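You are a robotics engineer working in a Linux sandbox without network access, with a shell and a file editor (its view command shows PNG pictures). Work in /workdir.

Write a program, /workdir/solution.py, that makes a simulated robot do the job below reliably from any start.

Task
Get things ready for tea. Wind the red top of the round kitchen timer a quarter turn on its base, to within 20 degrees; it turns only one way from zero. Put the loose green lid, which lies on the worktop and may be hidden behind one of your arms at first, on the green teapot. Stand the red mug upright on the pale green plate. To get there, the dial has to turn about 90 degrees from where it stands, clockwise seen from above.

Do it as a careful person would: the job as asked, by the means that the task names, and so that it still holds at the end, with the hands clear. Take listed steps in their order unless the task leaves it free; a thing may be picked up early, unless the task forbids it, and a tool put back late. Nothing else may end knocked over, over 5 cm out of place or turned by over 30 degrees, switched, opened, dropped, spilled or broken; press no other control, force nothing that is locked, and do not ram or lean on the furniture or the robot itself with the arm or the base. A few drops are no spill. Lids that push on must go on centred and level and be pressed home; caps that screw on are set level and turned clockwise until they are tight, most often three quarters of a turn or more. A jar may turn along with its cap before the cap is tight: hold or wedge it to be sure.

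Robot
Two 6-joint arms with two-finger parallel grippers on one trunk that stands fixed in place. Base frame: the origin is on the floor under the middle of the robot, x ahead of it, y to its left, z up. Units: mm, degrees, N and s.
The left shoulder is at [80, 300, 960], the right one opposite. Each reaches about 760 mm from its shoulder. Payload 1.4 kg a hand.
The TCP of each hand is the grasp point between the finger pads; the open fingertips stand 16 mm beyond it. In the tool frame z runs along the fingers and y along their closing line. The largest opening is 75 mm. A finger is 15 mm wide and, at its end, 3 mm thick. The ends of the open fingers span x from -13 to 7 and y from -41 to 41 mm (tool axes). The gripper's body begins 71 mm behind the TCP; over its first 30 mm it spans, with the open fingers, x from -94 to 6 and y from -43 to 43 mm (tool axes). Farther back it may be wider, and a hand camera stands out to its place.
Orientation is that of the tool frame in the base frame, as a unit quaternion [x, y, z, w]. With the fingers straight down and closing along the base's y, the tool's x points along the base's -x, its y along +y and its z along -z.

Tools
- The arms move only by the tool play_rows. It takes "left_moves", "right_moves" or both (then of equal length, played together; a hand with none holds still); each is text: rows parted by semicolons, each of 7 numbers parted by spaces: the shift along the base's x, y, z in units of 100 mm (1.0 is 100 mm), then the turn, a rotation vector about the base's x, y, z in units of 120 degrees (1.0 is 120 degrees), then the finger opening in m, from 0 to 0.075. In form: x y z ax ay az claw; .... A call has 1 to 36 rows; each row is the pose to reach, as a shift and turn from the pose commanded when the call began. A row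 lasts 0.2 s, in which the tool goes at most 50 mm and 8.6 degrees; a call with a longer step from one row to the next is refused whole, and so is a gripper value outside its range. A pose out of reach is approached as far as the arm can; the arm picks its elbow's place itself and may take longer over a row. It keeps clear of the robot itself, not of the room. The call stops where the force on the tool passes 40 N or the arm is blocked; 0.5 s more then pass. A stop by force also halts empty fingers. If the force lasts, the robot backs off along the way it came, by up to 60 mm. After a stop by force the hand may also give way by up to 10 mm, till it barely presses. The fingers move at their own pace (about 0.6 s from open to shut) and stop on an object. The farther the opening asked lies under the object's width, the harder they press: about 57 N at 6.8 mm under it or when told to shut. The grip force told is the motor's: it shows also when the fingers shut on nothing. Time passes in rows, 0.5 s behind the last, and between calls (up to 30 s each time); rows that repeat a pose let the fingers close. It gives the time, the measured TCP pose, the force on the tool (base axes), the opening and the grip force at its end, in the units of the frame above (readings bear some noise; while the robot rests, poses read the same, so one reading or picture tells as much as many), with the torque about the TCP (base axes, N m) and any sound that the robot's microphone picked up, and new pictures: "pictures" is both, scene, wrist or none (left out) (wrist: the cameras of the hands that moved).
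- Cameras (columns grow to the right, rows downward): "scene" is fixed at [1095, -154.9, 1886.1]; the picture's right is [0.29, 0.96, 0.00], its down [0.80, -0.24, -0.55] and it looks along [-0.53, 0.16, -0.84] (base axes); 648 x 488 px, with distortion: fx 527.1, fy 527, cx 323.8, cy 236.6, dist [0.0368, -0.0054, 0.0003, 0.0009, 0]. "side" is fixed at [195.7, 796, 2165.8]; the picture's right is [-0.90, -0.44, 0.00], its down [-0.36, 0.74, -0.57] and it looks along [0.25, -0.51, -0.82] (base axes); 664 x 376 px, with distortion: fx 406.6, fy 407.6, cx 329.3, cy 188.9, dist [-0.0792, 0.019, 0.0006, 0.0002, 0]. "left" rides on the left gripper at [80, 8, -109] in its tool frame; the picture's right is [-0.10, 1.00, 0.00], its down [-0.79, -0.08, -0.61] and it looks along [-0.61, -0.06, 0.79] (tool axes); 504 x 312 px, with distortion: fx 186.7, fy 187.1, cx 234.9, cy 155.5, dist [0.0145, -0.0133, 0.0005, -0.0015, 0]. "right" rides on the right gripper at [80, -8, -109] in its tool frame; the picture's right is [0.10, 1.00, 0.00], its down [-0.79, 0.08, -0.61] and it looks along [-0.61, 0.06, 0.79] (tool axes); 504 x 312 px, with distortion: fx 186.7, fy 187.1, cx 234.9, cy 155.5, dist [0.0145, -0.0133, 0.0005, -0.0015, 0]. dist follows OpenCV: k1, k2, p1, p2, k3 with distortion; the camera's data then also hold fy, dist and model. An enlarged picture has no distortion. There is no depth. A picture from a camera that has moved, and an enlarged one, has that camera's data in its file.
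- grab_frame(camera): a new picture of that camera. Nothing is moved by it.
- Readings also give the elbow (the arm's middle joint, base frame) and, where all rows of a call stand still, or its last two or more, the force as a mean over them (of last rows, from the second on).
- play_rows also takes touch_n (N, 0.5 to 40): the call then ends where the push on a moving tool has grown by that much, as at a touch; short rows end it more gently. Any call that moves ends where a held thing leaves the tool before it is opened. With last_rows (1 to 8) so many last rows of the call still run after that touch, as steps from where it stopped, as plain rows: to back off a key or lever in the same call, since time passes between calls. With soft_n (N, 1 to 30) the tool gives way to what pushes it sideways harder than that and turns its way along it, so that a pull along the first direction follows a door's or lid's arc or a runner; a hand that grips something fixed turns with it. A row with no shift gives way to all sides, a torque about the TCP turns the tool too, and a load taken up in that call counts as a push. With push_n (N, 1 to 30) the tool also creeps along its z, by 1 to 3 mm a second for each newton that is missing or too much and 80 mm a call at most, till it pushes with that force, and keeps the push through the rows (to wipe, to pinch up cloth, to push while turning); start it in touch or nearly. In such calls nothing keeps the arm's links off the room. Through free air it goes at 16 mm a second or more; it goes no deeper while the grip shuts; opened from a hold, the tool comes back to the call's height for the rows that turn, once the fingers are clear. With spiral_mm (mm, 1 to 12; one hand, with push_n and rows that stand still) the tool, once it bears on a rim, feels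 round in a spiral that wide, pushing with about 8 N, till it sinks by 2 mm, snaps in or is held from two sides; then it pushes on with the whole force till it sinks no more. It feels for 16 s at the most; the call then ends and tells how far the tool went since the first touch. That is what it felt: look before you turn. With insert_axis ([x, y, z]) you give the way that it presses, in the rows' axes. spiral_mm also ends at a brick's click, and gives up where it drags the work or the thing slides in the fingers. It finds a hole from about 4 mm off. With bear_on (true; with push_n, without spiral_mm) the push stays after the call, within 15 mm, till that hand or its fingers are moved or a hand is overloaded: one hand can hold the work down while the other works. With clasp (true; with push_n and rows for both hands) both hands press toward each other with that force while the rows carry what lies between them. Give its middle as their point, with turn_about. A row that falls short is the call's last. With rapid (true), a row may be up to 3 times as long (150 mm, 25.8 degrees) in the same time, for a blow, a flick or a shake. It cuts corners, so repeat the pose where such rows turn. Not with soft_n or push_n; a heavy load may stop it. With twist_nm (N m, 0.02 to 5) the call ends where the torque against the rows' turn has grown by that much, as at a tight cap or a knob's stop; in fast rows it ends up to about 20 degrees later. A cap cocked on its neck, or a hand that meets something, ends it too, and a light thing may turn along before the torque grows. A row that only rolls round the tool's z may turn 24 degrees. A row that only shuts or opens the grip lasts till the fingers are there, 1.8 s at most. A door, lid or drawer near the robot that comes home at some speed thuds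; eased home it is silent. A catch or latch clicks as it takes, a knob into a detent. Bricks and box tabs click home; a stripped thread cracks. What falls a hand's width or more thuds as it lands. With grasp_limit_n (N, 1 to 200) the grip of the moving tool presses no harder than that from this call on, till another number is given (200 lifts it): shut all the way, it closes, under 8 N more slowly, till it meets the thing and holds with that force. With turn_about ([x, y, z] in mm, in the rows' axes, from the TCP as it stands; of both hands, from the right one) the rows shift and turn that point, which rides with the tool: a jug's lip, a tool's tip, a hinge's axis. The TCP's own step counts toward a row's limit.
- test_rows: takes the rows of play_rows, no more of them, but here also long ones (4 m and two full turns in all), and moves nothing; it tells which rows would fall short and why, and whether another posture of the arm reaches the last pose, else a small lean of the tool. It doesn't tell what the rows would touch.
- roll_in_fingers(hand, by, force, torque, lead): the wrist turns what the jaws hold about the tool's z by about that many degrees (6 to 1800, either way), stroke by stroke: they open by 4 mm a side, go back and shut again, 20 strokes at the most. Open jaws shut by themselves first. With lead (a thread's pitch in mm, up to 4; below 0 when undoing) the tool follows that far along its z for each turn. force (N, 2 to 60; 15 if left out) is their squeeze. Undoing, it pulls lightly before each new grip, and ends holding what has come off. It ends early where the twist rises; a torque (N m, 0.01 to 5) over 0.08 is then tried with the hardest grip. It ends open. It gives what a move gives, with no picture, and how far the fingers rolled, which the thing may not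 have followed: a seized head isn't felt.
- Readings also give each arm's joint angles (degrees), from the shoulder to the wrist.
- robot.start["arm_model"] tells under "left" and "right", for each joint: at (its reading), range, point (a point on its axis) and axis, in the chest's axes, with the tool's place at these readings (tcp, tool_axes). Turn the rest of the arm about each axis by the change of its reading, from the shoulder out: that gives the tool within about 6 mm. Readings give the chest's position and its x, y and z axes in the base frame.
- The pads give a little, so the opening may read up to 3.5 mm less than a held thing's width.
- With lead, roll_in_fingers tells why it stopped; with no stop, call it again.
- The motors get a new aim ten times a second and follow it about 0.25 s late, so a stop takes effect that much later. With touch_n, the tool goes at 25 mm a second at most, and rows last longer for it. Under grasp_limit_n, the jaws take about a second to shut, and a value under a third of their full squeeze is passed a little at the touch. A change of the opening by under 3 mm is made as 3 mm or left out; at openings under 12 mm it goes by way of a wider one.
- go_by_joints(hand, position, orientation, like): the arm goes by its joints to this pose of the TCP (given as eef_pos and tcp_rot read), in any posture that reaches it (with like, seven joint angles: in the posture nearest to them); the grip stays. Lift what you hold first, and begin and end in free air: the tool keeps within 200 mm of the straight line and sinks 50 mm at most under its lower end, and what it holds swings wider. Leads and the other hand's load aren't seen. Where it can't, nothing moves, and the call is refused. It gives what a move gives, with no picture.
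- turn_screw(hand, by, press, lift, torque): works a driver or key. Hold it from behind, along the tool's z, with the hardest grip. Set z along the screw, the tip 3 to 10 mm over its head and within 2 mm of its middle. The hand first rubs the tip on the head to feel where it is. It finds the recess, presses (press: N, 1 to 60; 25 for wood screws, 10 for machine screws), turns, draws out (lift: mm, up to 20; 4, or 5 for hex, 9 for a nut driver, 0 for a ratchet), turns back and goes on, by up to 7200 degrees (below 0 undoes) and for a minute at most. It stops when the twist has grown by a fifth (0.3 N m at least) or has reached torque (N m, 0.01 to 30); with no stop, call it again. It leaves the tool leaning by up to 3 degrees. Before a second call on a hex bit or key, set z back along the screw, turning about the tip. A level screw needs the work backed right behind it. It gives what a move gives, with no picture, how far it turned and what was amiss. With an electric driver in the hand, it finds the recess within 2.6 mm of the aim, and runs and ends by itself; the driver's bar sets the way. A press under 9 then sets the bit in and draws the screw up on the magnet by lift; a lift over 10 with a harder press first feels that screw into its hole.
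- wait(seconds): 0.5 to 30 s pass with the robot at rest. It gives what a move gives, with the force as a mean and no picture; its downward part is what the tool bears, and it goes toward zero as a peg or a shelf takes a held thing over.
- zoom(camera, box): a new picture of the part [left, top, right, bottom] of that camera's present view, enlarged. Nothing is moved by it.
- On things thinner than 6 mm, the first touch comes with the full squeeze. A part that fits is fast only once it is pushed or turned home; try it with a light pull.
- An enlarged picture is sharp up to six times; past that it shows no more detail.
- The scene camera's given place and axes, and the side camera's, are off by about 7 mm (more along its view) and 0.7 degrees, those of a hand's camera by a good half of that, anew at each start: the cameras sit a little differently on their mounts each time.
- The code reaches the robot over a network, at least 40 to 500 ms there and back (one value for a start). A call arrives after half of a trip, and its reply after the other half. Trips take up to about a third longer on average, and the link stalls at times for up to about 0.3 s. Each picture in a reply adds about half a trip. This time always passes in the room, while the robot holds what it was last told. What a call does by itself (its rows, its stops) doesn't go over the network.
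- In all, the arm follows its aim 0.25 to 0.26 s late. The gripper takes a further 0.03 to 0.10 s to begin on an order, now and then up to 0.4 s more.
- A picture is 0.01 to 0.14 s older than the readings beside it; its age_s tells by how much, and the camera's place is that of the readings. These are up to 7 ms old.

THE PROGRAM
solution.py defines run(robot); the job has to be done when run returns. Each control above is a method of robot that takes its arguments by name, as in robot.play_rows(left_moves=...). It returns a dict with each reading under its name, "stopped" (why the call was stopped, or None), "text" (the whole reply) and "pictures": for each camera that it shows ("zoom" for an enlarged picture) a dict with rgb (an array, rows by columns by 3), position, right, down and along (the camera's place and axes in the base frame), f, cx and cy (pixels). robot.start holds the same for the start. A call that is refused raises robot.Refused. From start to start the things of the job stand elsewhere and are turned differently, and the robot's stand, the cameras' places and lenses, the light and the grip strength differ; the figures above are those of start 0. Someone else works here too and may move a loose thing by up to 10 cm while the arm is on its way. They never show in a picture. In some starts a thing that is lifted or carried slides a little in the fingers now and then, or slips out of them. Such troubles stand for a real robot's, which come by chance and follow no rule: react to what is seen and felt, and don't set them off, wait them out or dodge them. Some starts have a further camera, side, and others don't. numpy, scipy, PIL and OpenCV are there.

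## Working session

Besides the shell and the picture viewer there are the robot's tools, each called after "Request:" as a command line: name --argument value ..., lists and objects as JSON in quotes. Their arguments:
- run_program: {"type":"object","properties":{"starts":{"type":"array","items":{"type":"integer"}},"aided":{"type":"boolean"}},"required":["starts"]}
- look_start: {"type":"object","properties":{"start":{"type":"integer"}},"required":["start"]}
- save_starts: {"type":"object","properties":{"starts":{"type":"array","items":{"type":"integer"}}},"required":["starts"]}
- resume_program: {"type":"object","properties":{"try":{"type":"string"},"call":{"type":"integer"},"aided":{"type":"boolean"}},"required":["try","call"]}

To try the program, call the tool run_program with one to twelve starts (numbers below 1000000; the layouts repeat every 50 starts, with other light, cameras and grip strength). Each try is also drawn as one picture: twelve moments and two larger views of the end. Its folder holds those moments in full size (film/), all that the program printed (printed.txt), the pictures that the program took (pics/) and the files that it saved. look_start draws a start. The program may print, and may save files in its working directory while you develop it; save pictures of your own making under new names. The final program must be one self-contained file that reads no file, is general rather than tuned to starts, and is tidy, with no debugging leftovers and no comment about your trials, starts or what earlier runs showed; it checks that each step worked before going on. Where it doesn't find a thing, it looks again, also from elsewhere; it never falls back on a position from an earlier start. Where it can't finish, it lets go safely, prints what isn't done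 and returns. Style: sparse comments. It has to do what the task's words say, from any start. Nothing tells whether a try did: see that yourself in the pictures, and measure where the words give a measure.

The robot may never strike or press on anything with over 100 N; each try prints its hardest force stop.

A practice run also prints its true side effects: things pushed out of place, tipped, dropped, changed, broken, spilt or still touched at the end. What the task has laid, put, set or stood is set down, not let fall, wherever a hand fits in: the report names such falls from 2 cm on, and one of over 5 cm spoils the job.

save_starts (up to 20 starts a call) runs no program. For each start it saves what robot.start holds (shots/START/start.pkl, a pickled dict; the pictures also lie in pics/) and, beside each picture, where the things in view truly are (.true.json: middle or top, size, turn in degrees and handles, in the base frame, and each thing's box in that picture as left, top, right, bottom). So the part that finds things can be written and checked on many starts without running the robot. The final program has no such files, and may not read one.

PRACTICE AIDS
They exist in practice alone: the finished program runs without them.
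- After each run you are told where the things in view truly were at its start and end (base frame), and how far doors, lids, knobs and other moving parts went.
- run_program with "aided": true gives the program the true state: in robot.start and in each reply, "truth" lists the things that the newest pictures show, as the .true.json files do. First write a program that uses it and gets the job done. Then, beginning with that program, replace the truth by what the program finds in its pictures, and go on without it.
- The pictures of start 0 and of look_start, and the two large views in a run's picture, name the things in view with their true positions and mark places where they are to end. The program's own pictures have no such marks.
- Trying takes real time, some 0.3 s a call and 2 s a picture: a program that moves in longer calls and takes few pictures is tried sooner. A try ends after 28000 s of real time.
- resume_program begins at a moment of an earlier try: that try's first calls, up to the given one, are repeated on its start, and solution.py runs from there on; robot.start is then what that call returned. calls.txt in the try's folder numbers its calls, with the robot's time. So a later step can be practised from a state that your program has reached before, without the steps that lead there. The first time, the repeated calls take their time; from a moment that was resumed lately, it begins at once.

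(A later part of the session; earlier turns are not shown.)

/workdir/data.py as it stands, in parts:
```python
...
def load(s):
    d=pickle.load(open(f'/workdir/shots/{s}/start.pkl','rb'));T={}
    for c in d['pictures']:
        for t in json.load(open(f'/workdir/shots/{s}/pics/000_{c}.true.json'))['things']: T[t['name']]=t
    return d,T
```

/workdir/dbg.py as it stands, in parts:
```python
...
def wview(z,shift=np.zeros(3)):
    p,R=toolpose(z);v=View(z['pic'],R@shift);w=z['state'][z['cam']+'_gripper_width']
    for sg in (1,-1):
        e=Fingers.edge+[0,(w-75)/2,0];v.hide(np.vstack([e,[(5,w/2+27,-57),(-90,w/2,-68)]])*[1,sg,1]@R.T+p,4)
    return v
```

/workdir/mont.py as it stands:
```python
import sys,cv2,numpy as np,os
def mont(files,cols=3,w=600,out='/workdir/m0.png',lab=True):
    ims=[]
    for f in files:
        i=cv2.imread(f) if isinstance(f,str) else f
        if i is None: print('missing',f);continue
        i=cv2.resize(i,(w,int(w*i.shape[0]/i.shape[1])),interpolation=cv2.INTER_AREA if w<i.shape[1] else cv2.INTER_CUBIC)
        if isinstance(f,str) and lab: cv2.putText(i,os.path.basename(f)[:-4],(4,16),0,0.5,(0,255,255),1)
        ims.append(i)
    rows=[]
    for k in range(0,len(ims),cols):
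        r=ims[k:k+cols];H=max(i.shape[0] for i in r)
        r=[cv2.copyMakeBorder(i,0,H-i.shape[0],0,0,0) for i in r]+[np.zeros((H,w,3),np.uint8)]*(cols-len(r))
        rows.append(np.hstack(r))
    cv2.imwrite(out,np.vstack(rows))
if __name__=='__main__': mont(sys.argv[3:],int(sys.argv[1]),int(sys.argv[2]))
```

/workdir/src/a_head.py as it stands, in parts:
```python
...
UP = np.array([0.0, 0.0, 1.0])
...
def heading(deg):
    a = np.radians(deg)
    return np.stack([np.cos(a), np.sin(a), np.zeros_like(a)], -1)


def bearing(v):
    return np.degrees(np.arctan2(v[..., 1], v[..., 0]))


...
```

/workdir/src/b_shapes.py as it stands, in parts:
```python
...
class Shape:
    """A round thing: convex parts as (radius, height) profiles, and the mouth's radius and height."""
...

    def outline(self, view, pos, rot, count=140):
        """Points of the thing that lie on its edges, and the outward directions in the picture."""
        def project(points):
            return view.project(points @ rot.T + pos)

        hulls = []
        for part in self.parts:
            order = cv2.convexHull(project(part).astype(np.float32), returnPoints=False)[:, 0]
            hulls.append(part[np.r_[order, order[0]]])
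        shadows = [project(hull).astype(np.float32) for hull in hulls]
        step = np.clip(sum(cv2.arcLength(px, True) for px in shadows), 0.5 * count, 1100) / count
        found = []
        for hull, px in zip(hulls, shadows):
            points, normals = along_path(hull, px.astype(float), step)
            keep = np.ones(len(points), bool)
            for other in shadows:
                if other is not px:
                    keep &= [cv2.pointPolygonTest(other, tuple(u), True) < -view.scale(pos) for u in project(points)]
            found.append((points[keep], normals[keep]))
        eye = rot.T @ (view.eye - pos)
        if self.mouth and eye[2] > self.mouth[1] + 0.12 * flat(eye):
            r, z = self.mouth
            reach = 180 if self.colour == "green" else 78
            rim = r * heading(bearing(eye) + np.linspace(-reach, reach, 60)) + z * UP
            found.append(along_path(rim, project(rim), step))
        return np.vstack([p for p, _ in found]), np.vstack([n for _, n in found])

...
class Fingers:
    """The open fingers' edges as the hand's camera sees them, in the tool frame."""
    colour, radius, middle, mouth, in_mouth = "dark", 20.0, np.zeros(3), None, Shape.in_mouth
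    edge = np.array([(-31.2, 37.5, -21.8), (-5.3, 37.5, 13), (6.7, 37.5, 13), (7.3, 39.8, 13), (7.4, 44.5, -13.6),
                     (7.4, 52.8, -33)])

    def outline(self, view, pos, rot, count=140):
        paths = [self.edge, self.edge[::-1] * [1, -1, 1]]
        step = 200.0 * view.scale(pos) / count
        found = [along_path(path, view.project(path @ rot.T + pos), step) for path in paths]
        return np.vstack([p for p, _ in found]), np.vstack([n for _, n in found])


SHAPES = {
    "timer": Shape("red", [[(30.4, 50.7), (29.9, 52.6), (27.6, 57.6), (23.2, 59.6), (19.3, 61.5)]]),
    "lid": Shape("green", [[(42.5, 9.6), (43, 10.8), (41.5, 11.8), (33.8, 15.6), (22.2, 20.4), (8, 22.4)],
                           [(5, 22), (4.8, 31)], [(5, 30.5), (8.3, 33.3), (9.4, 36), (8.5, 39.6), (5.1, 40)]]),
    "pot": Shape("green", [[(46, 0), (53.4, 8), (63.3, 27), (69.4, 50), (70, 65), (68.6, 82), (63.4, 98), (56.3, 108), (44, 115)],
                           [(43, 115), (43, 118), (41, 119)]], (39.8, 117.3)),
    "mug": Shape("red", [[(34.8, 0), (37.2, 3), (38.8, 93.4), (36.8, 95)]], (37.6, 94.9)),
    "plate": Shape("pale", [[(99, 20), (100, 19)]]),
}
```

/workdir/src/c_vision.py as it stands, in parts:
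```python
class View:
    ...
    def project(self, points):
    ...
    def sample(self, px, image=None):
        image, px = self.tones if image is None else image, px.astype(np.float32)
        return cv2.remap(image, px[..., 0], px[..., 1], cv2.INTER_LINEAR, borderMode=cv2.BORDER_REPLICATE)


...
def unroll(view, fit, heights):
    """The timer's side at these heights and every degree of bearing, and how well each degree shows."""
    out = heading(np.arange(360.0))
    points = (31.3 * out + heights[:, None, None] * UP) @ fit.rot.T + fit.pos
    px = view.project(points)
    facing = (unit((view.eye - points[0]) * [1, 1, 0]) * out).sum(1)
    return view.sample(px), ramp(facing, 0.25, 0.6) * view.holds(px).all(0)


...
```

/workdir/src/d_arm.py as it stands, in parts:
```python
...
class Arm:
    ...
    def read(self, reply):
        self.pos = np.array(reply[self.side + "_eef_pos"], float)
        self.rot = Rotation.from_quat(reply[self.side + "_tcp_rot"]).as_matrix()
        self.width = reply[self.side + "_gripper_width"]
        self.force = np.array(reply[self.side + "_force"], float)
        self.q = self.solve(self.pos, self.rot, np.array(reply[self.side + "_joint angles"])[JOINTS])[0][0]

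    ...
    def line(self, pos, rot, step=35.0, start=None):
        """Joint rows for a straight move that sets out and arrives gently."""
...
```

```bash
cd /workdir && cat dev_shim.py dbg.py data.py exp7.py t5.py
```

```text
import pickle, time
np.set_printoptions(precision=2, suppress=True, linewidth=200)
class Logged:
    def __init__(s, robot):
        s.r = robot; s.start = robot.start; s.Refused = robot.Refused; s.log = [('start', {}, robot.start, '')]; s.tag = ''
        s.T = {t['name']: t for t in robot.start.get('truth', [])}
    def __getattr__(s, name):
        def call(**k):
            r = getattr(s.r, name)(**k); s.log.append((name, k, r, s.tag))
            for t in r.get('truth', []): s.T[t['name']] = t
            return r
        return call
    def save(s): pickle.dump(s.log, open('log.pkl', 'wb'))
def true_things(T):
    o = {}
    for k, n, off in [('timer', 'kitchen timer', 0), ('lid', 'teapot lid', 0), ('pot', 'teapot', 3), ('mug', 'mug', -19), ('plate', 'side plate', 0)]:
        if n in T:
            t = T[n]; c = np.array(t['centre']) + off * heading(t['yaw']); c[2] = t['foot_top_z'][0]; o[k] = Thing(c, t['yaw'])
    return o
_run = run
def run(robot):
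    r = Logged(robot)
    try: _run(r)
    finally: r.save()
import pickle,glob
exec(''.join(open(f).read() for f in sorted(glob.glob('/workdir/src/[a-y]_*.py'))))
from data import *
from mont import mont
np.set_printoptions(precision=2,suppress=True,linewidth=200)
def draw(view,shape,fit,img=None,col=(0,255,255),z=1,normals=False):
    img=cv2.resize(view.rgb[:,:,::-1].astype(np.uint8),None,fx=z,fy=z) if img is None else img
    p,n=shape.outline(view,fit.pos,fit.rot)
    U=view.project(p@fit.rot.T+fit.pos)
    for u,nn in zip(U[view.holds(U)],n[view.holds(U)]):
        if normals: cv2.line(img,tuple((u*z).astype(int)),tuple((u*z+6*nn).astype(int)),(255,0,255))
        cv2.circle(img,tuple(np.round(((u+.5)*z-.5)*8).astype(int)),8,col,-1,cv2.LINE_AA,3)
    return img
def grid(c,view,lat,vert,dep):
    a=unit((c-view.eye)*[1,1,0]);b=np.cross(UP,a)
    g=np.stack(np.meshgrid(np.arange(-lat,lat+1,3.),np.arange(-vert,vert+1,3.),np.arange(-dep,dep+1,10.)),-1).reshape(-1,3)
    return c+g@np.array([b,UP,a])

class FakeRobot:
    def __init__(s,d): s.start=d
def zooms(run):
    log=pickle.load(open(run+'/log.pkl','rb'));T={};out=[];state=log[0][2]
    for name,k,r,tag in log:
        for t in r.get('truth',[]): T[t['name']]=t
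        if 'left_eef_pos' in r: state=r
        if name=='zoom': out.append(dict(cam=k['camera'],tag=tag,pic=r['pictures']['zoom'],T=dict(T),state=state,start=log[0][2],run=run))
    return out

def toolpose(z):
    st=z['state'];h=z['cam'];return np.array(st[h+'_eef_pos']),Rotation.from_quat(st[h+'_tcp_rot']).as_matrix()
def wview(z,shift=np.zeros(3)):
    p,R=toolpose(z);v=View(z['pic'],R@shift);w=z['state'][z['cam']+'_gripper_width']
    for sg in (1,-1):
        e=Fingers.edge+[0,(w-75)/2,0];v.hide(np.vstack([e,[(5,w/2+27,-57),(-90,w/2,-68)]])*[1,sg,1]@R.T+p,4)
    return v
import pickle,json,numpy as np
def uv(yaw): return np.array([np.cos(np.radians(yaw)),np.sin(np.radians(yaw)),0])
def places(T):
    o={}
    for k,n,off in [('timer','kitchen timer',0),('lid','teapot lid',0),('pot','teapot',3),('mug','mug',-19),('plate','side plate',0)]:
        if n in T:
            t=T[n];c=np.array(t['centre'])+off*uv(t['yaw']);c[2]=t['foot_top_z'][0];o[k]=(c,t['yaw'])
    return o
def load(s):
    d=pickle.load(open(f'/workdir/shots/{s}/start.pkl','rb'));T={}
    for c in d['pictures']:
        for t in json.load(open(f'/workdir/shots/{s}/pics/000_{c}.true.json'))['things']: T[t['name']]=t
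    return d,T

def raised(arm, q, level=1075.0):
    up = q - np.outer(np.arange(0, 30.0), [0, 1, 0, 0, 0, 0])
    p, r, _ = arm.forward(up)
    low = (hand_points(OPEN) @ r.swapaxes(1, 2) + p[:, None])[..., 2].min(1)
    return up[np.argmax(low >= level)]
def travel(arm, goal):
    way = [arm.q, raised(arm, arm.q), raised(arm, goal), goal]
    return go(arm, np.vstack([arm.sweep(a, b) for a, b in zip(way, way[1:]) if np.abs(a - b).max() > .01]))
REC = []
def go(arm, path):
    q0 = arm.q
    r = arm.play(path)
    p = arm.forward(path[-1])[0][0]
    REC.append((arm.side, q0, path, arm.aim.copy(), arm.q.copy(), arm.force))
    print(arm.side, len(path), p, 'err', arm.pos - p, arm.q - path[-1], r['stopped'], r['clock'])
def zoom_at(robot, cam, pic, name, pos, margin, square=False):
    v = View(pic); pts = np.vstack(SHAPES[name].parts + [ring(SHAPES[name].radius * .7, 0)]) + pos
    px = v.project(pts); m = margin * v.scale(pos)
    lo = np.clip(px.min(0) - m, 0, v.size - 10); hi = np.clip(px.max(0) + m, 10, v.size)
    robot.tag = name
    z = robot.zoom(camera=cam, box=[int(a) for a in (*lo, *hi)])['pictures']['zoom']
    print(cam, name, (hi - lo).astype(int), z['rgb'].shape, z['f'])
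def wrist_pic(arm, start):
    pic = dict(start['pictures'][arm.side]); p0 = np.array(start[arm.side + '_eef_pos']); r0 = Rotation.from_quat(start[arm.side + '_tcp_rot']).as_matrix()
    R = arm.rot @ r0.T
    pic['position'] = arm.pos + R @ (pic['position'] - p0)
    for k in ('right', 'down', 'along'): pic[k] = R @ pic[k]
    return pic
def run(robot):
    L, Rr = arms = [Arm(robot, h) for h in ('left', 'right')]
    for A in arms:
        go(A, A.line(A.pos + [-30, 0, 90], A.rot))
        go(A, A.line(np.array([np.clip(A.pos[0], 300, 370), A.points[0][1], 1110]), hand_rot(0, 55)))
        robot.tag = 'fingers'; robot.zoom(camera=A.side, box=[150, 110, 325, 215])
    park = [A.q for A in arms]
    sc = robot.grab_frame(camera='scene')['pictures']['scene']
    th = true_things(robot.T)
    for k, t in th.items(): zoom_at(robot, 'scene', sc, k, t.pos, 30 if k in ('timer', 'lid', 'plate') else 65)
    cyl = obstacles(th)
    rng = np.random.default_rng(int(th['mug'].pos[0]))
    for A, q0, names in [(L, park[0], ['plate', 'mug', 'timer']), (Rr, park[1], ['timer', 'pot', 'lid'])]:
        for k in names:
            c = th[k].pos; top = SHAPES[k].top; n = 0
            for _ in range(300):
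                yaw = bearing(c - A.points[0]) + rng.uniform(-45, 45); pitch = rng.uniform(36, 58)
                up, back = [(top + 70, 0), (top + 45, 20), (top - 5, SHAPES[k].radius + 50)][n]
                if k == 'plate': up, back = [(130, 30), (120, 60), (100, 90)][n]
                if k == 'lid' and n == 2: up = 55
                pos = c + up * UP - back * heading(yaw); rot = hand_rot(yaw, pitch)
                q, m = A.reach(pos, rot)
                if m[0] < 4 or clearance(pos, rot, hand_points(OPEN), cyl)[0] < 24: continue
                travel(A, q[0]); zoom_at(robot, A.side, wrist_pic(A, robot.start), k, c, 30); n += 1
                if n == 2:
                    for j in range(2):
                        try: go(A, A.line(pos + [0, 0, 3] + rng.uniform(-5, 5, 3), rot))
                        except Trouble: pass
                if n == 3: break
        travel(A, q0)
    pickle.dump(REC, open('rec.pkl', 'wb'))
from dbg import *
import time
for s in range(40):
    d,T=load(s);arms=[Arm(FakeRobot(d),h) for h in ('left','right')]
    th={k:Thing(p,y) for k,(p,y) in places(T).items()}
    out=[];t=time.time()
    for f in (lambda:plan_stroke(arms,th,100),lambda:plan_lid(arms,th),lambda:plan_mug(arms,th)):
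        try: c,p=f();out.append('%.1f %s '%(c,p[0].side[0])+' '.join('%4.0f'%v for v in p[1:]))
        except (Trouble,KeyError) as e: out.append(str(e))
    print(s,' | '.join(out),'%.1f'%(time.time()-t))
```

View /workdir/start0/pics/000_scene.png

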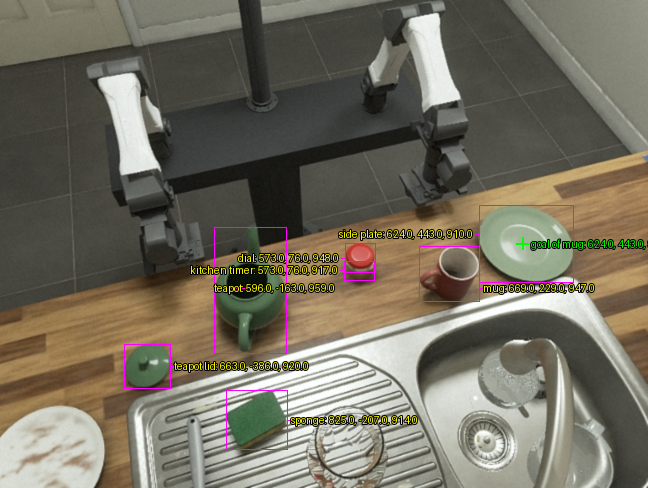

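```bash
cd /workdir && ls runs runs/012* | head -80; cat t7.py t9.py t10.py t11.py mont.py; cat exp6.py
```

```text
runs:
003_start0
004_start0
005_start0
006_start0
007_start0
008_start0
008_start7
009_start0
010_start0
011_start0
012_start1
012_start17
012_start2
012_start8

runs/012_start1:
calls.txt
film
film.png
log.pkl
pics
printed.txt
rec.pkl
solution.py

runs/012_start17:
calls.txt
film
film.png
log.pkl
pics
printed.txt
rec.pkl
solution.py

runs/012_start2:
calls.txt
film
film.png
log.pkl
pics
printed.txt
rec.pkl
solution.py

runs/012_start8:
calls.txt
film
film.png
log.pkl
pics
printed.txt
rec.pkl
solution.py
from dbg import *
import sys,time
Z=[z for s in (1,2,8,17) for z in zooms(f'runs/012_start{s}') if z['cam']!='scene' and z['tag'] in sys.argv[1].split(',')]
ims=[];fits=[]
for i,z in enumerate(Z):
    k=z['tag'];t=time.time()
    if k=='fingers': v=View(z['pic']);c,R=toolpose(z);sh=Fingers();f=locate(v,sh,c,R,(9,9,6),.01)
    else: v=wview(z);c=places(z['T'])[k][0];sh=SHAPES[k];R=np.eye(3);f=locate(v,sh,c,R,(30,24,30),5)
    print(i,z['run'][-7:],z['cam'][0],k,'fit',(f.pos-c)@R,turn_of(f.rot@R.T)[:2],'%.2f %.2f %.2fs'%(f.support,f.score,time.time()-t))
    ims.append(draw(v,sh,f,z=1,normals=True));fits.append((z,f.pos,f.rot,f.support))
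pickle.dump(fits,open(f'fits_{k}.pkl','wb'))
mont(ims[:20],4,490)
from dbg import *
D=[];ims=[]
for s in range(40):
    d,T=load(s)
    for h in ('left','right'):
        z=dict(state=d,cam=h);p,R=toolpose(z);v=View(d['pictures'][h]);f=locate(v,Fingers(),p,R,(9,9,12),.01)
        if f.support>.8: D.append((f.pos-p)@R*[1,1 if h=='left' else -1,1])
        if s<4: ims.append(draw(v,Fingers(),f,z=3)[200:700,400:1100])
D=np.array(D);print(len(D),D.mean(0),np.median(D,0),D.std(0));mont(ims,4,480)
from dbg import *
import sys
Z=[z for r in sys.argv[1:] for z in zooms(r) if z['tag']=='timer'];ims=[]
for z in Z:
    c=places(z['T'])['timer'][0];sh=SHAPES['timer'];zero=z['T']['kitchen timer']['yaw']-90
    if z['cam'] in ('left','right'): v=wview(z);f=locate(v,sh,c,np.eye(3),(30,24,30),5)
    else: v=View(z['pic']);f=locate(v,sh,c,np.eye(3),(30,0,30),.01)
    d=read_dial(v,f);k=d.argmax();o=d[np.abs(wrap(np.arange(360)-k))>20].max();m,sw=read_mark(v,f);j=m.argmax()
    print(z['run'][-7:],z['cam'],f.pos-c,'%.2f'%f.support,'dial err %.0f %.2f next %.2f'%(wrap(k-zero+z['T']['dial']['now']),d[k],o),'| mark err %.0f %.2f shows %.1f'%(wrap(j-zero),m[j],sw[int(zero)%360]))
    if z['cam']=='scene': ims.append(draw(v,sh,f))
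mont(ims,4,490)
from dbg import *
import sys
# tick spacing against the fit, and scale in fixed cameras
for z in [z for r in sys.argv[1:] for z in zooms(r)]:
    k=z['tag']
    if k=='fingers' or (k!='timer' and z['cam']!='scene'): continue
    c=places(z['T'])[k][0];sh=SHAPES[k]
    if z['cam'] in ('left','right'): v=wview(z);f=locate(v,sh,c,np.eye(3),(30,24,30),5)
    else: v=View(z['pic']);f=locate(v,sh,c,np.eye(3),(30,0,30),.01)
    s=''
    if k=='timer':
        t,sw=unroll(v,f,np.arange(37.,40.1,.5));L=t[...,2].mean(0);L=(L-np.convolve(np.tile(L,3),np.ones(7)/7,'same')[360:720])*sw**2
        a=wrap(np.arange(360)-bearing(v.eye-f.pos));P=np.arange(5.4,6.8,.01);s='period %.2f'%P[np.abs(np.exp(2j*np.pi*a/P[:,None])@L).argmax()] if sw.sum()>60 else ''
    print(z['run'][-7:],z['cam'],k,f.pos-c,'%.2f'%f.support,s)
import sys,cv2,numpy as np,os
def mont(files,cols=3,w=600,out='/workdir/m0.png',lab=True):
    ims=[]
    for f in files:
        i=cv2.imread(f) if isinstance(f,str) else f
        if i is None: print('missing',f);continue
        i=cv2.resize(i,(w,int(w*i.shape[0]/i.shape[1])),interpolation=cv2.INTER_AREA if w<i.shape[1] else cv2.INTER_CUBIC)
        if isinstance(f,str) and lab: cv2.putText(i,os.path.basename(f)[:-4],(4,16),0,0.5,(0,255,255),1)
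        ims.append(i)
    rows=[]
    for k in range(0,len(ims),cols):
        r=ims[k:k+cols];H=max(i.shape[0] for i in r)
        r=[cv2.copyMakeBorder(i,0,H-i.shape[0],0,0,0) for i in r]+[np.zeros((H,w,3),np.uint8)]*(cols-len(r))
        rows.append(np.hstack(r))
    cv2.imwrite(out,np.vstack(rows))
if __name__=='__main__': mont(sys.argv[3:],int(sys.argv[1]),int(sys.argv[2]))
def run(robot):
    b=B(robot);L=H(b,'left');Rr=H(b,'right')
    for n,sz in [('dial',130),('teapot lid',160),('teapot',340),('mug',220),('side plate',300)]:
        for cam in ['scene','side']: snap(b,cam,b.T[n]['centre'],sz,f'{cam}_{n.replace(" ","")}')
    for A in (L,Rr):
        zbox(b,A.h,[150,100,320,205],A.h+'_fing')
        A.go(A.C[0]+[-30,0,90],A.C[1]);A.go([400,A.C[0][1],1090],ori(0,50))
        zbox(b,A.h,[150,100,320,205],A.h+'_fing2')
    c=np.array(b.T['dial']['centre']);y=radial('left',c)
    L.go(c-uv(y)*50+[0,0,60],ori(y,50));L.go(c-uv(y)*50+[0,0,-5],ori(y,50));snap(b,'left',c-[0,0,18],170,'w_timer')
    L.go(c-uv(y)*50+[0,0,90],ori(y,50))
    c=np.array(b.T['mug']['centre'])+[0,19,0];y=radial('left',c)
    L.go(c-uv(y)*90+[0,0,90],ori(y,50));snap(b,'left',c,230,'w_mug0');L.go(c-uv(y)*90+[0,0,0],ori(y,50));snap(b,'left',c,230,'w_mug')
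    L.go(c-uv(y)*90+[0,0,90],ori(y,50))
    c=np.array(b.T['side plate']['centre']);y=radial('left',c)
    L.go(c-uv(y)*120+[0,0,120],ori(y,50));snap(b,'left',c,280,'w_plate0');L.go(c-uv(y)*130+[0,0,10],ori(y,50));snap(b,'left',c,280,'w_plate')
    L.go([400,300,1090],ori(0,50))
    c=np.array(b.T['teapot']['centre'])
    Rr.go([560,-330,1090],ori(50,50));snap(b,'right',c,330,'w_pot0');Rr.go([530,-290,970],ori(50,50));snap(b,'right',c,330,'w_pot')
    Rr.go([530,-330,1050],ori(0,50))
    c=np.array(b.T['teapot lid']['handles'][0]);y=radial('right',c);R=ori(y,50)
    Rr.go(c+[0,0,50],R);snap(b,'right',c-[0,0,20],150,'w_lid0')
    Rr.go(c+[0,2,-10],R,6,dither=True);snap(b,'right',c-[0,0,20],150,'w_lid1')
    Rr.w=0;r=Rr.play([tuple(Rr.C)],grasp_limit_n=30);print(r['right_gripper_width'],r['right_finger_force']);zbox(b,'right',[150,75,320,180],'w_lid2')
    Rr.go(c+[0,0,40],R,4);zbox(b,'right',[150,75,320,180],'w_lid3');b.shot('right','w_lid3f');print(b.T['teapot lid'],b.pose('right')[0])
    Rr.go(c+[0,0,150],R,4);
    c=np.array([599,-164,1085.]);y=radial('right',c);R=ori(y,50)
    Rr.go(c,R);zbox(b,'right',[130,30,340,160],'w_lid4');b.shot('right','w_lid4f');print(b.T['teapot lid'],b.pose('right')[0])
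    for k in range(7):
        c[2]-=8;r=Rr.go(c,R,2,pictures='wrist');print(b.T['teapot lid'],b.pose('right')[0],r['right_force'])
    zbox(b,'right',[130,30,340,160],'w_lid5');snap(b,'scene',c,200,'s_lid5')
    Rr.w=.075;Rr.play([tuple(Rr.C)]);Rr.go(c+[-20,0,50],R,pictures='wrist');print(b.T['teapot lid']);snap(b,'right',c,200,'w_lid6')
```

```bash
cd /workdir && python - <<'E'
import re
s=open('src/b_shapes.py').read()
a=s.index('    edge = np.array(');b=s.index('    def outline(self, view, pos, rot, count=140):\n        paths')
s=s[:a]+'''    edge = np.array([(-30.7, 37.5, -21.5), (-5.1, 37.5, 13.7), (7.1, 37.5, 13.7), (7.7, 40, 13.7), (7.4, 45.1, -12.7),
                     (7.4, 53.3, -32.1)])

'''+s[b:]
a=s.index('SHAPES = {')
s=s[:a]+'''SHAPES = {
    "timer": Shape("red", [[(30.85, 50.4), (30.6, 52), (27.9, 57.6), (23.5, 59.5), (19.5, 61.5)]]),
    "lid": Shape("green", [[(43, 9.5), (43, 10.5), (41.3, 11.4), (33.7, 15.5), (22.3, 20.4), (8, 22.7)],
                           [(5.1, 22), (4.8, 31)], [(5.2, 30.3), (8.8, 33.4), (9.6, 36.2), (8.2, 40), (5.1, 40)]]),
    "pot": Shape("green", [[(46, 0), (53.4, 8), (63.3, 27), (69.4, 50), (70, 65), (68.6, 82), (63.4, 98), (56.3, 108),
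                            (44, 115)], [(43, 115), (43, 118), (41, 119)]], (40, 117.2)),
    "mug": Shape("red", [[(33.1, 0), (37.5, 3.3), (39.1, 93.4), (36.9, 95)]], (37.7, 95.2)),
    "plate": Shape("pale", [[(99, 20), (100, 19)]]),
}
'''
open('src/b_shapes.py','w').write(s)
s=open('src/c_vision.py').read().replace('31.3 * out','31.0 * out');open('src/c_vision.py','w').write(s)
E
python t9.py; python t11.py runs/012_start*; python t7.py fingers
```

```text
80 [-0.64 -0.16  0.19] [-0.54 -0.12 -0.07] [3.77 2.58 4.38]
_start1 scene timer [-11.95 -15.02  -9.26] 1.00 period 5.99
_start1 scene lid [-14.77 -12.89  -7.32] 1.00 
_start1 scene pot [-26.09  -4.3  -27.41] 0.69 
_start1 scene mug [ -5.55 -22.92  -2.65] 0.81 
_start1 scene plate [-14.99 -10.31 -21.65] 0.61 
_start1 left timer [ 3.09 -3.77  8.33] 1.00 
_start1 left timer [ 0.88 -5.35  8.72] 0.96 period 6.00
_start1 left timer [-3.47 -4.69  9.25] 0.99 period 5.90
_start1 right timer [0.52 8.07 6.63] 1.00 
_start1 right timer [1.96 6.92 6.79] 0.99 period 6.01
_start1 right timer [0.07 1.65 6.95] 1.00 period 5.92
start17 scene timer [-3.12  0.6  10.79] 1.00 period 5.96
start17 scene lid [-2.89  1.24 10.57] 0.98 
start17 scene pot [ -6.94 -13.2   -9.6 ] 0.62 
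start17 scene mug [-3.66  2.14  8.48] 0.75 
start17 scene plate [-8.85 -4.34 -3.06] 0.96 
start17 left timer [-7.08  5.03  2.7 ] 0.98 
start17 left timer [-6.25  4.27  4.13] 1.00 period 5.96
start17 left timer [-8.98 -4.89  2.72] 1.00 period 5.91
_start2 scene timer [8.64 7.7  4.27] 1.00 period 5.97
_start2 scene lid [ 3.81 10.14 -3.94] 1.00 
_start2 scene pot [ -6.31  13.46 -19.59] 0.68 
_start2 scene mug [9.4  6.55 8.78] 0.88 
_start2 scene plate [ 2.7  14.22 -4.45] 0.88 
_start2 left timer [ 6.47 -8.46 11.13] 1.00 period 5.97
_start2 left timer [ 8.91 -8.92 11.93] 0.99 period 5.96
_start2 left timer [11.41 -7.68 19.82] 0.97 period 6.17
_start8 scene timer [0.68 4.68 5.55] 0.99 period 5.99
_start8 scene lid [3.03 5.6  0.24] 0.95 
_start8 scene pot [ 14.76 -18.01 -16.52] 0.50 
_start8 scene mug [-1.41  3.85  8.77] 0.77 
_start8 scene plate [ 4.24 -1.34  1.75] 0.97 
_start8 left timer [-5.89 -7.63  6.68] 1.00 
_start8 left timer [-5.4  -5.66  6.87] 0.98 period 5.98
_start8 left timer [-3.07 -8.16 10.22] 0.96 period 6.15
0 _start1 l fingers fit [-1.59  1.94  1.66] [-0. -0.] 0.95 0.89 0.02s
1 _start1 r fingers fit [-2.35 -0.54 -0.05] [0. 0.] 0.98 1.00 0.02s
2 _start2 l fingers fit [-6.3   0.53  5.31] [-0.  0.] 0.95 0.94 0.02s
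3 _start2 r fingers fit [ 1.29  2.12 -5.46] [0. 0.] 1.00 0.97 0.02s
4 _start8 l fingers fit [ 1.86 -4.95 -5.01] [-0. -0.] 1.00 0.96 0.02s
5 _start8 r fingers fit [-0.19  1.49 -1.24] [-0.  0.] 1.00 0.96 0.02s
6 start17 l fingers fit [ 2.37 -0.57 -6.01] [-0.  0.] 1.00 1.00 0.01s
7 start17 r fingers fit [-5.    2.81  4.95] [-0.  0.] 1.00 0.90 0.01s
```

```bash
cd /workdir && python - <<'E'
from data import *
d,T=load(0)
for k,v in T.items(): print(v)
print([k for k in d])
print(d['arm_model']['left'])
E
cat prof.py; python t7.py pot
```

```text
{'name': 'dial', 'centre': [573.0, 76.0, 948.0], 'moves': 'turns', 'axis': [0.0, 0.0, -1.0], 'pivot': [573.0, 76.0, 939.0], 'now': 0.0, 'shut_open': [0.0, 355.0], 'box': [316, 186, 334, 203]}
{'name': 'teapot lid', 'centre': [663.0, -386.0, 920.0], 'size': [86.0, 86.0, 40.0], 'yaw': -42.0, 'tilt': 0, 'foot_top_z': [900.0, 940.0], 'handles': [[663.0, -386.0, 936.0]], 'box': [345, 104, 365, 119]}
{'name': 'teapot', 'centre': [596.0, -163.0, 959.0], 'size': [253.0, 140.0, 119.0], 'yaw': -17.0, 'tilt': 0, 'foot_top_z': [900.0, 1019.0], 'handles': [[711.0, -199.0, 968.0]], 'box': [323, 122, 374, 162]}
{'name': 'mug', 'centre': [669.0, 229.0, 947.0], 'size': [116.0, 78.0, 95.0], 'yaw': -91.0, 'tilt': 0, 'foot_top_z': [900.0, 995.0], 'handles': [[668.0, 176.0, 955.0]], 'box': [265, 201, 290, 237]}
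{'name': 'side plate', 'centre': [624.0, 443.0, 910.0], 'size': [200.0, 197.0, 20.0], 'yaw': -79.0, 'tilt': 0, 'foot_top_z': [900.0, 920.0], 'box': [230, 249, 291, 308]}
{'name': 'kitchen timer', 'centre': [573.0, 76.0, 917.0], 'size': [62.0, 62.0, 34.0], 'yaw': -14.0, 'tilt': 0, 'foot_top_z': [900.0, 934.0], 'box': [316, 198, 334, 208]}
{'name': 'sponge', 'centre': [825.0, -207.0, 914.0], 'corners': [[864.0, -245.0, 901.0], [845.0, -157.0, 926.0], [786.0, -169.0, 901.0], [805.0, -257.0, 926.0]], 'top_z': 929.0, 'box': [291, 114, 312, 137]}
['stopped', 'text', 'clock', 'left_eef_pos', 'left_tcp_rot', 'left_force', 'left_torque', 'left_gripper_width', 'left_finger_force', 'left_joint angles', 'left_elbow', 'right_eef_pos', 'right_tcp_rot', 'right_force', 'right_torque', 'right_gripper_width', 'right_finger_force', 'right_joint angles', 'right_elbow', 'chest position', 'chest axes', 'pictures', 'arm_model']
{'at': [-0.18, 26.66, 0.0, 92.49, 61.84, 89.93, -0.33], 'range': [[-148.0, 173.0], [-88.0, 118.0], [0.0, 0.0], [2.0, 175.0], [-88.0, 88.0], [2.0, 178.0], [-118.0, 118.0]], 'point': [[60.0, 300.0, -40.9], [80.0, 300.0, 0.0], [80.0, 300.0, 0.0], [198.5, 300.4, 235.9], [441.7, 301.1, 169.0], [479.9, 301.3, 94.3], [439.8, 301.1, 59.7]], 'axis': [[0.0, 0.0, -1.0], [-0.0031, 1.0, 0.0], [0.0, 0.0, 0.0], [-0.0031, 1.0, 0.0], [-0.0031, 1.0, 0.0], [0.9998, 0.0031, -0.0173], [0.0173, 0.0013, 0.9999]], 'slides': [False, False, False, False, False, False, False], 'tcp': [393.5, 301.1, -70.5], 'tool_axes': [[-0.9998, 0.0026, 0.0173], [0.0026, 1.0, -0.0013], [-0.0173, -0.0013, -0.9999]]}
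from dbg import *
import sys
from scipy.spatial import cKDTree
def refit(mk,x0,fixed,V,P,slack,iters=5,prior=3.,pw=.02,spans=(2.5,1.5)):
    x=x0.copy()
    def dist(v,s,pose,pts,nn):
        p,nr=s.outline(v,*pose,count=500);u=v.project(p@pose[1].T+pose[0])
        i=cKDTree(np.c_[u,15*nr]).query(np.c_[pts,15*nn])[1];return ((pts-u[i])*nr[i]).sum(1)/v.scale(pose[0])
    P0=list(P)
    for it in range(iters):
        s=mk(x);Hs=np.diag(np.where(np.isin(np.arange(len(x)),fixed),1e5,prior));g=Hs@(x0-x);sup=[]
        for i,v in enumerate(V):
            f=fit_outline(v,s,*P[i],slack,[3,2,1.5,1.5]);P[i]=(f.pos,f.rot);sup.append(f.support)
            p,nr=s.outline(v,*P[i],count=250);u=v.project(p@f.rot.T+f.pos);ok=v.holds(u)
            u,nr=u[ok],nr[ok]
            o,st=edges(v,u,nr,(spans[0] if it<2 else spans[1])*v.scale(f.pos),s.colour);pts=u+nr*o[:,None]
            r0=dist(v,s,P[i],pts,nr);w=ramp(st,.02,.12)/(1+(r0/(1.5 if it<2 else .6))**2)**2
            Jx=np.stack([(dist(v,mk(x+.3*e),P[i],pts,nr)-r0)/.3 for e in np.eye(len(x))],1).clip(-2,2)
            Jp=np.stack([(dist(v,s,(f.pos+.3*e[:3],turn([.3*e[3],.3*e[4],0])@f.rot),pts,nr)-r0)/.3 for e in np.eye(5)],1).clip(-3,3)
            A=(Jp.T*w)@Jp+np.diag([pw]*3+[pw if slack[3]>1 else 1e5]*2);B=(Jp.T*w)@Jx;S=np.linalg.solve(A,np.c_[B,Jp.T@(w*r0)])
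            Hs+=(Jx.T*w)@Jx-B.T@S[:,:-1];g-=Jx.T@(w*r0)-B.T@S[:,-1]
        x+=np.linalg.solve(Hs,g);print(it,np.mean(sup).round(2),end=' ')
    return x,P
if __name__=='__main__':
    k=sys.argv[1];fits=[f for f in pickle.load(open(f'fits_{k}.pkl','rb')) if f[3]>float(sys.argv[2])];P=[(f[1],f[2]) for f in fits]
    if k=='fingers':
        def mk(x): s=Fingers();s.edge=x.reshape(-1,3);return s
        x,P=refit(mk,Fingers.edge.ravel().copy(),eval(sys.argv[3]),[View(f[0]['pic']) for f in fits],P,[20,20,20,.01,.01],8,.3)
        D=np.array([(p-toolpose(f[0])[0])@r for f,(p,r) in zip(fits,P)]);print(x.reshape(-1,3).round(1).tolist(),D,D.mean(0))
    else:
        sh=SHAPES[k];sizes=[len(p) for p in sh.profiles];n=2*sum(sizes)
        def mk(x): return Shape(sh.colour,[p.tolist() for p in np.split(x[:n].reshape(-1,2),np.cumsum(sizes)[:-1])],tuple(x[n:]) if sh.mouth else None)
        x,P=refit(mk,np.r_[np.vstack(sh.profiles).ravel(),sh.mouth or []].astype(float),eval(sys.argv[3]),[wview(f[0]) for f in fits],P,[20,20,20,5,5],6,1.5)
        s=mk(x);print([[tuple(np.round(v,1).tolist()) for v in p] for p in s.profiles],np.round(x[n:],1))
0 _start1 r pot fit [5.79 6.42 0.33] [ 1.75 -0.55] 0.68 0.69 0.16s
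1 _start1 r pot fit [4.91 6.81 0.81] [ 1.12 -0.03] 0.72 0.72 0.12s
2 _start1 r pot fit [9.75 6.25 3.66] [1.09 0.25] 0.55 0.81 0.09s
3 _start2 r pot fit [-6.54  5.99 -4.32] [0.62 1.33] 0.80 0.43 0.12s
4 _start2 r pot fit [ 2.8   5.82 -2.12] [0.58 0.06] 0.58 0.55 0.14s
5 _start2 r pot fit [ 2.32 -2.26 -1.24] [-1.25  2.57] 0.52 0.59 0.11s
```

View /workdir/m0.png

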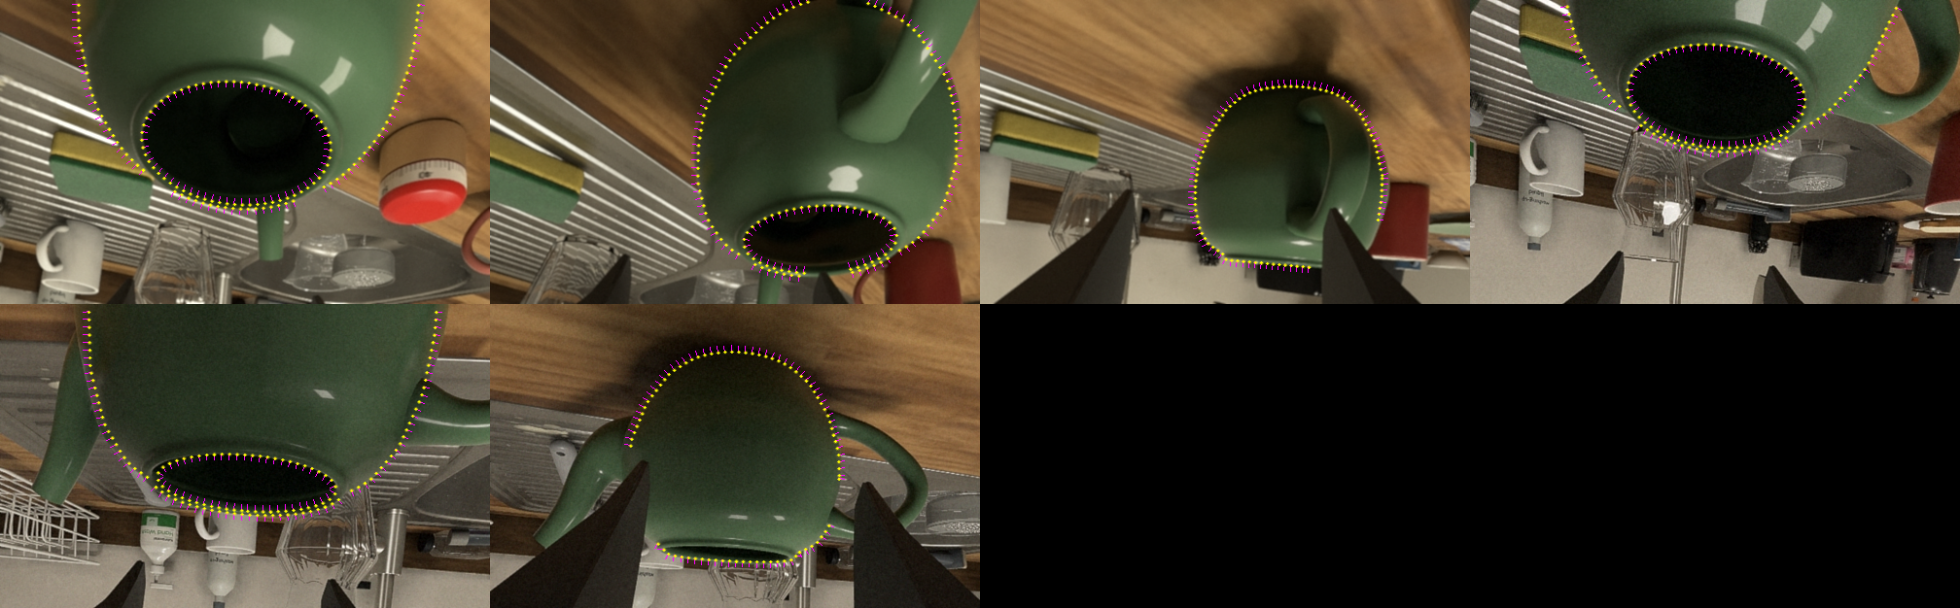

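```bash
cd /workdir && python t7.py mug >/dev/null; cat > t12.py <<'E'
from dbg import *
ims=[]
for k,n in (('pot','teapot'),('mug','mug')):
    F=pickle.load(open(f'fits_{k}.pkl','rb'));c=0
    for z,p,R,sup in F:
        yaw=z['T'][n]['yaw'];v=wview(z)
        if abs(np.sin(np.radians(bearing(v.eye-p)-yaw)))<.75 or c>=3: continue
        c+=1
        r,h=np.meshgrid(np.arange(-140,140,.5),np.arange(135,-10,-.5))
        P=(r[...,None]*heading(yaw)+h[...,None]*UP)@R.T+p
        im=v.sample(v.project(P),v.rgb)[...,::-1].astype(np.uint8).copy()
        for a in range(-140,140,20): cv2.line(im,(2*(a+140),0),(2*(a+140),290),(255,255,0) if a%100==0 else (120,120,0));cv2.putText(im,str(a),(2*(a+140)+1,288),0,.35,(0,255,255))
        for a in range(0,135,20): cv2.line(im,(0,2*(135-a)),(560,2*(135-a)),(255,255,0) if a%100==0 else (120,120,0))
        ims.append(im)
mont(ims,3,640)
E
python t12.py
```

```text
(no output)
```

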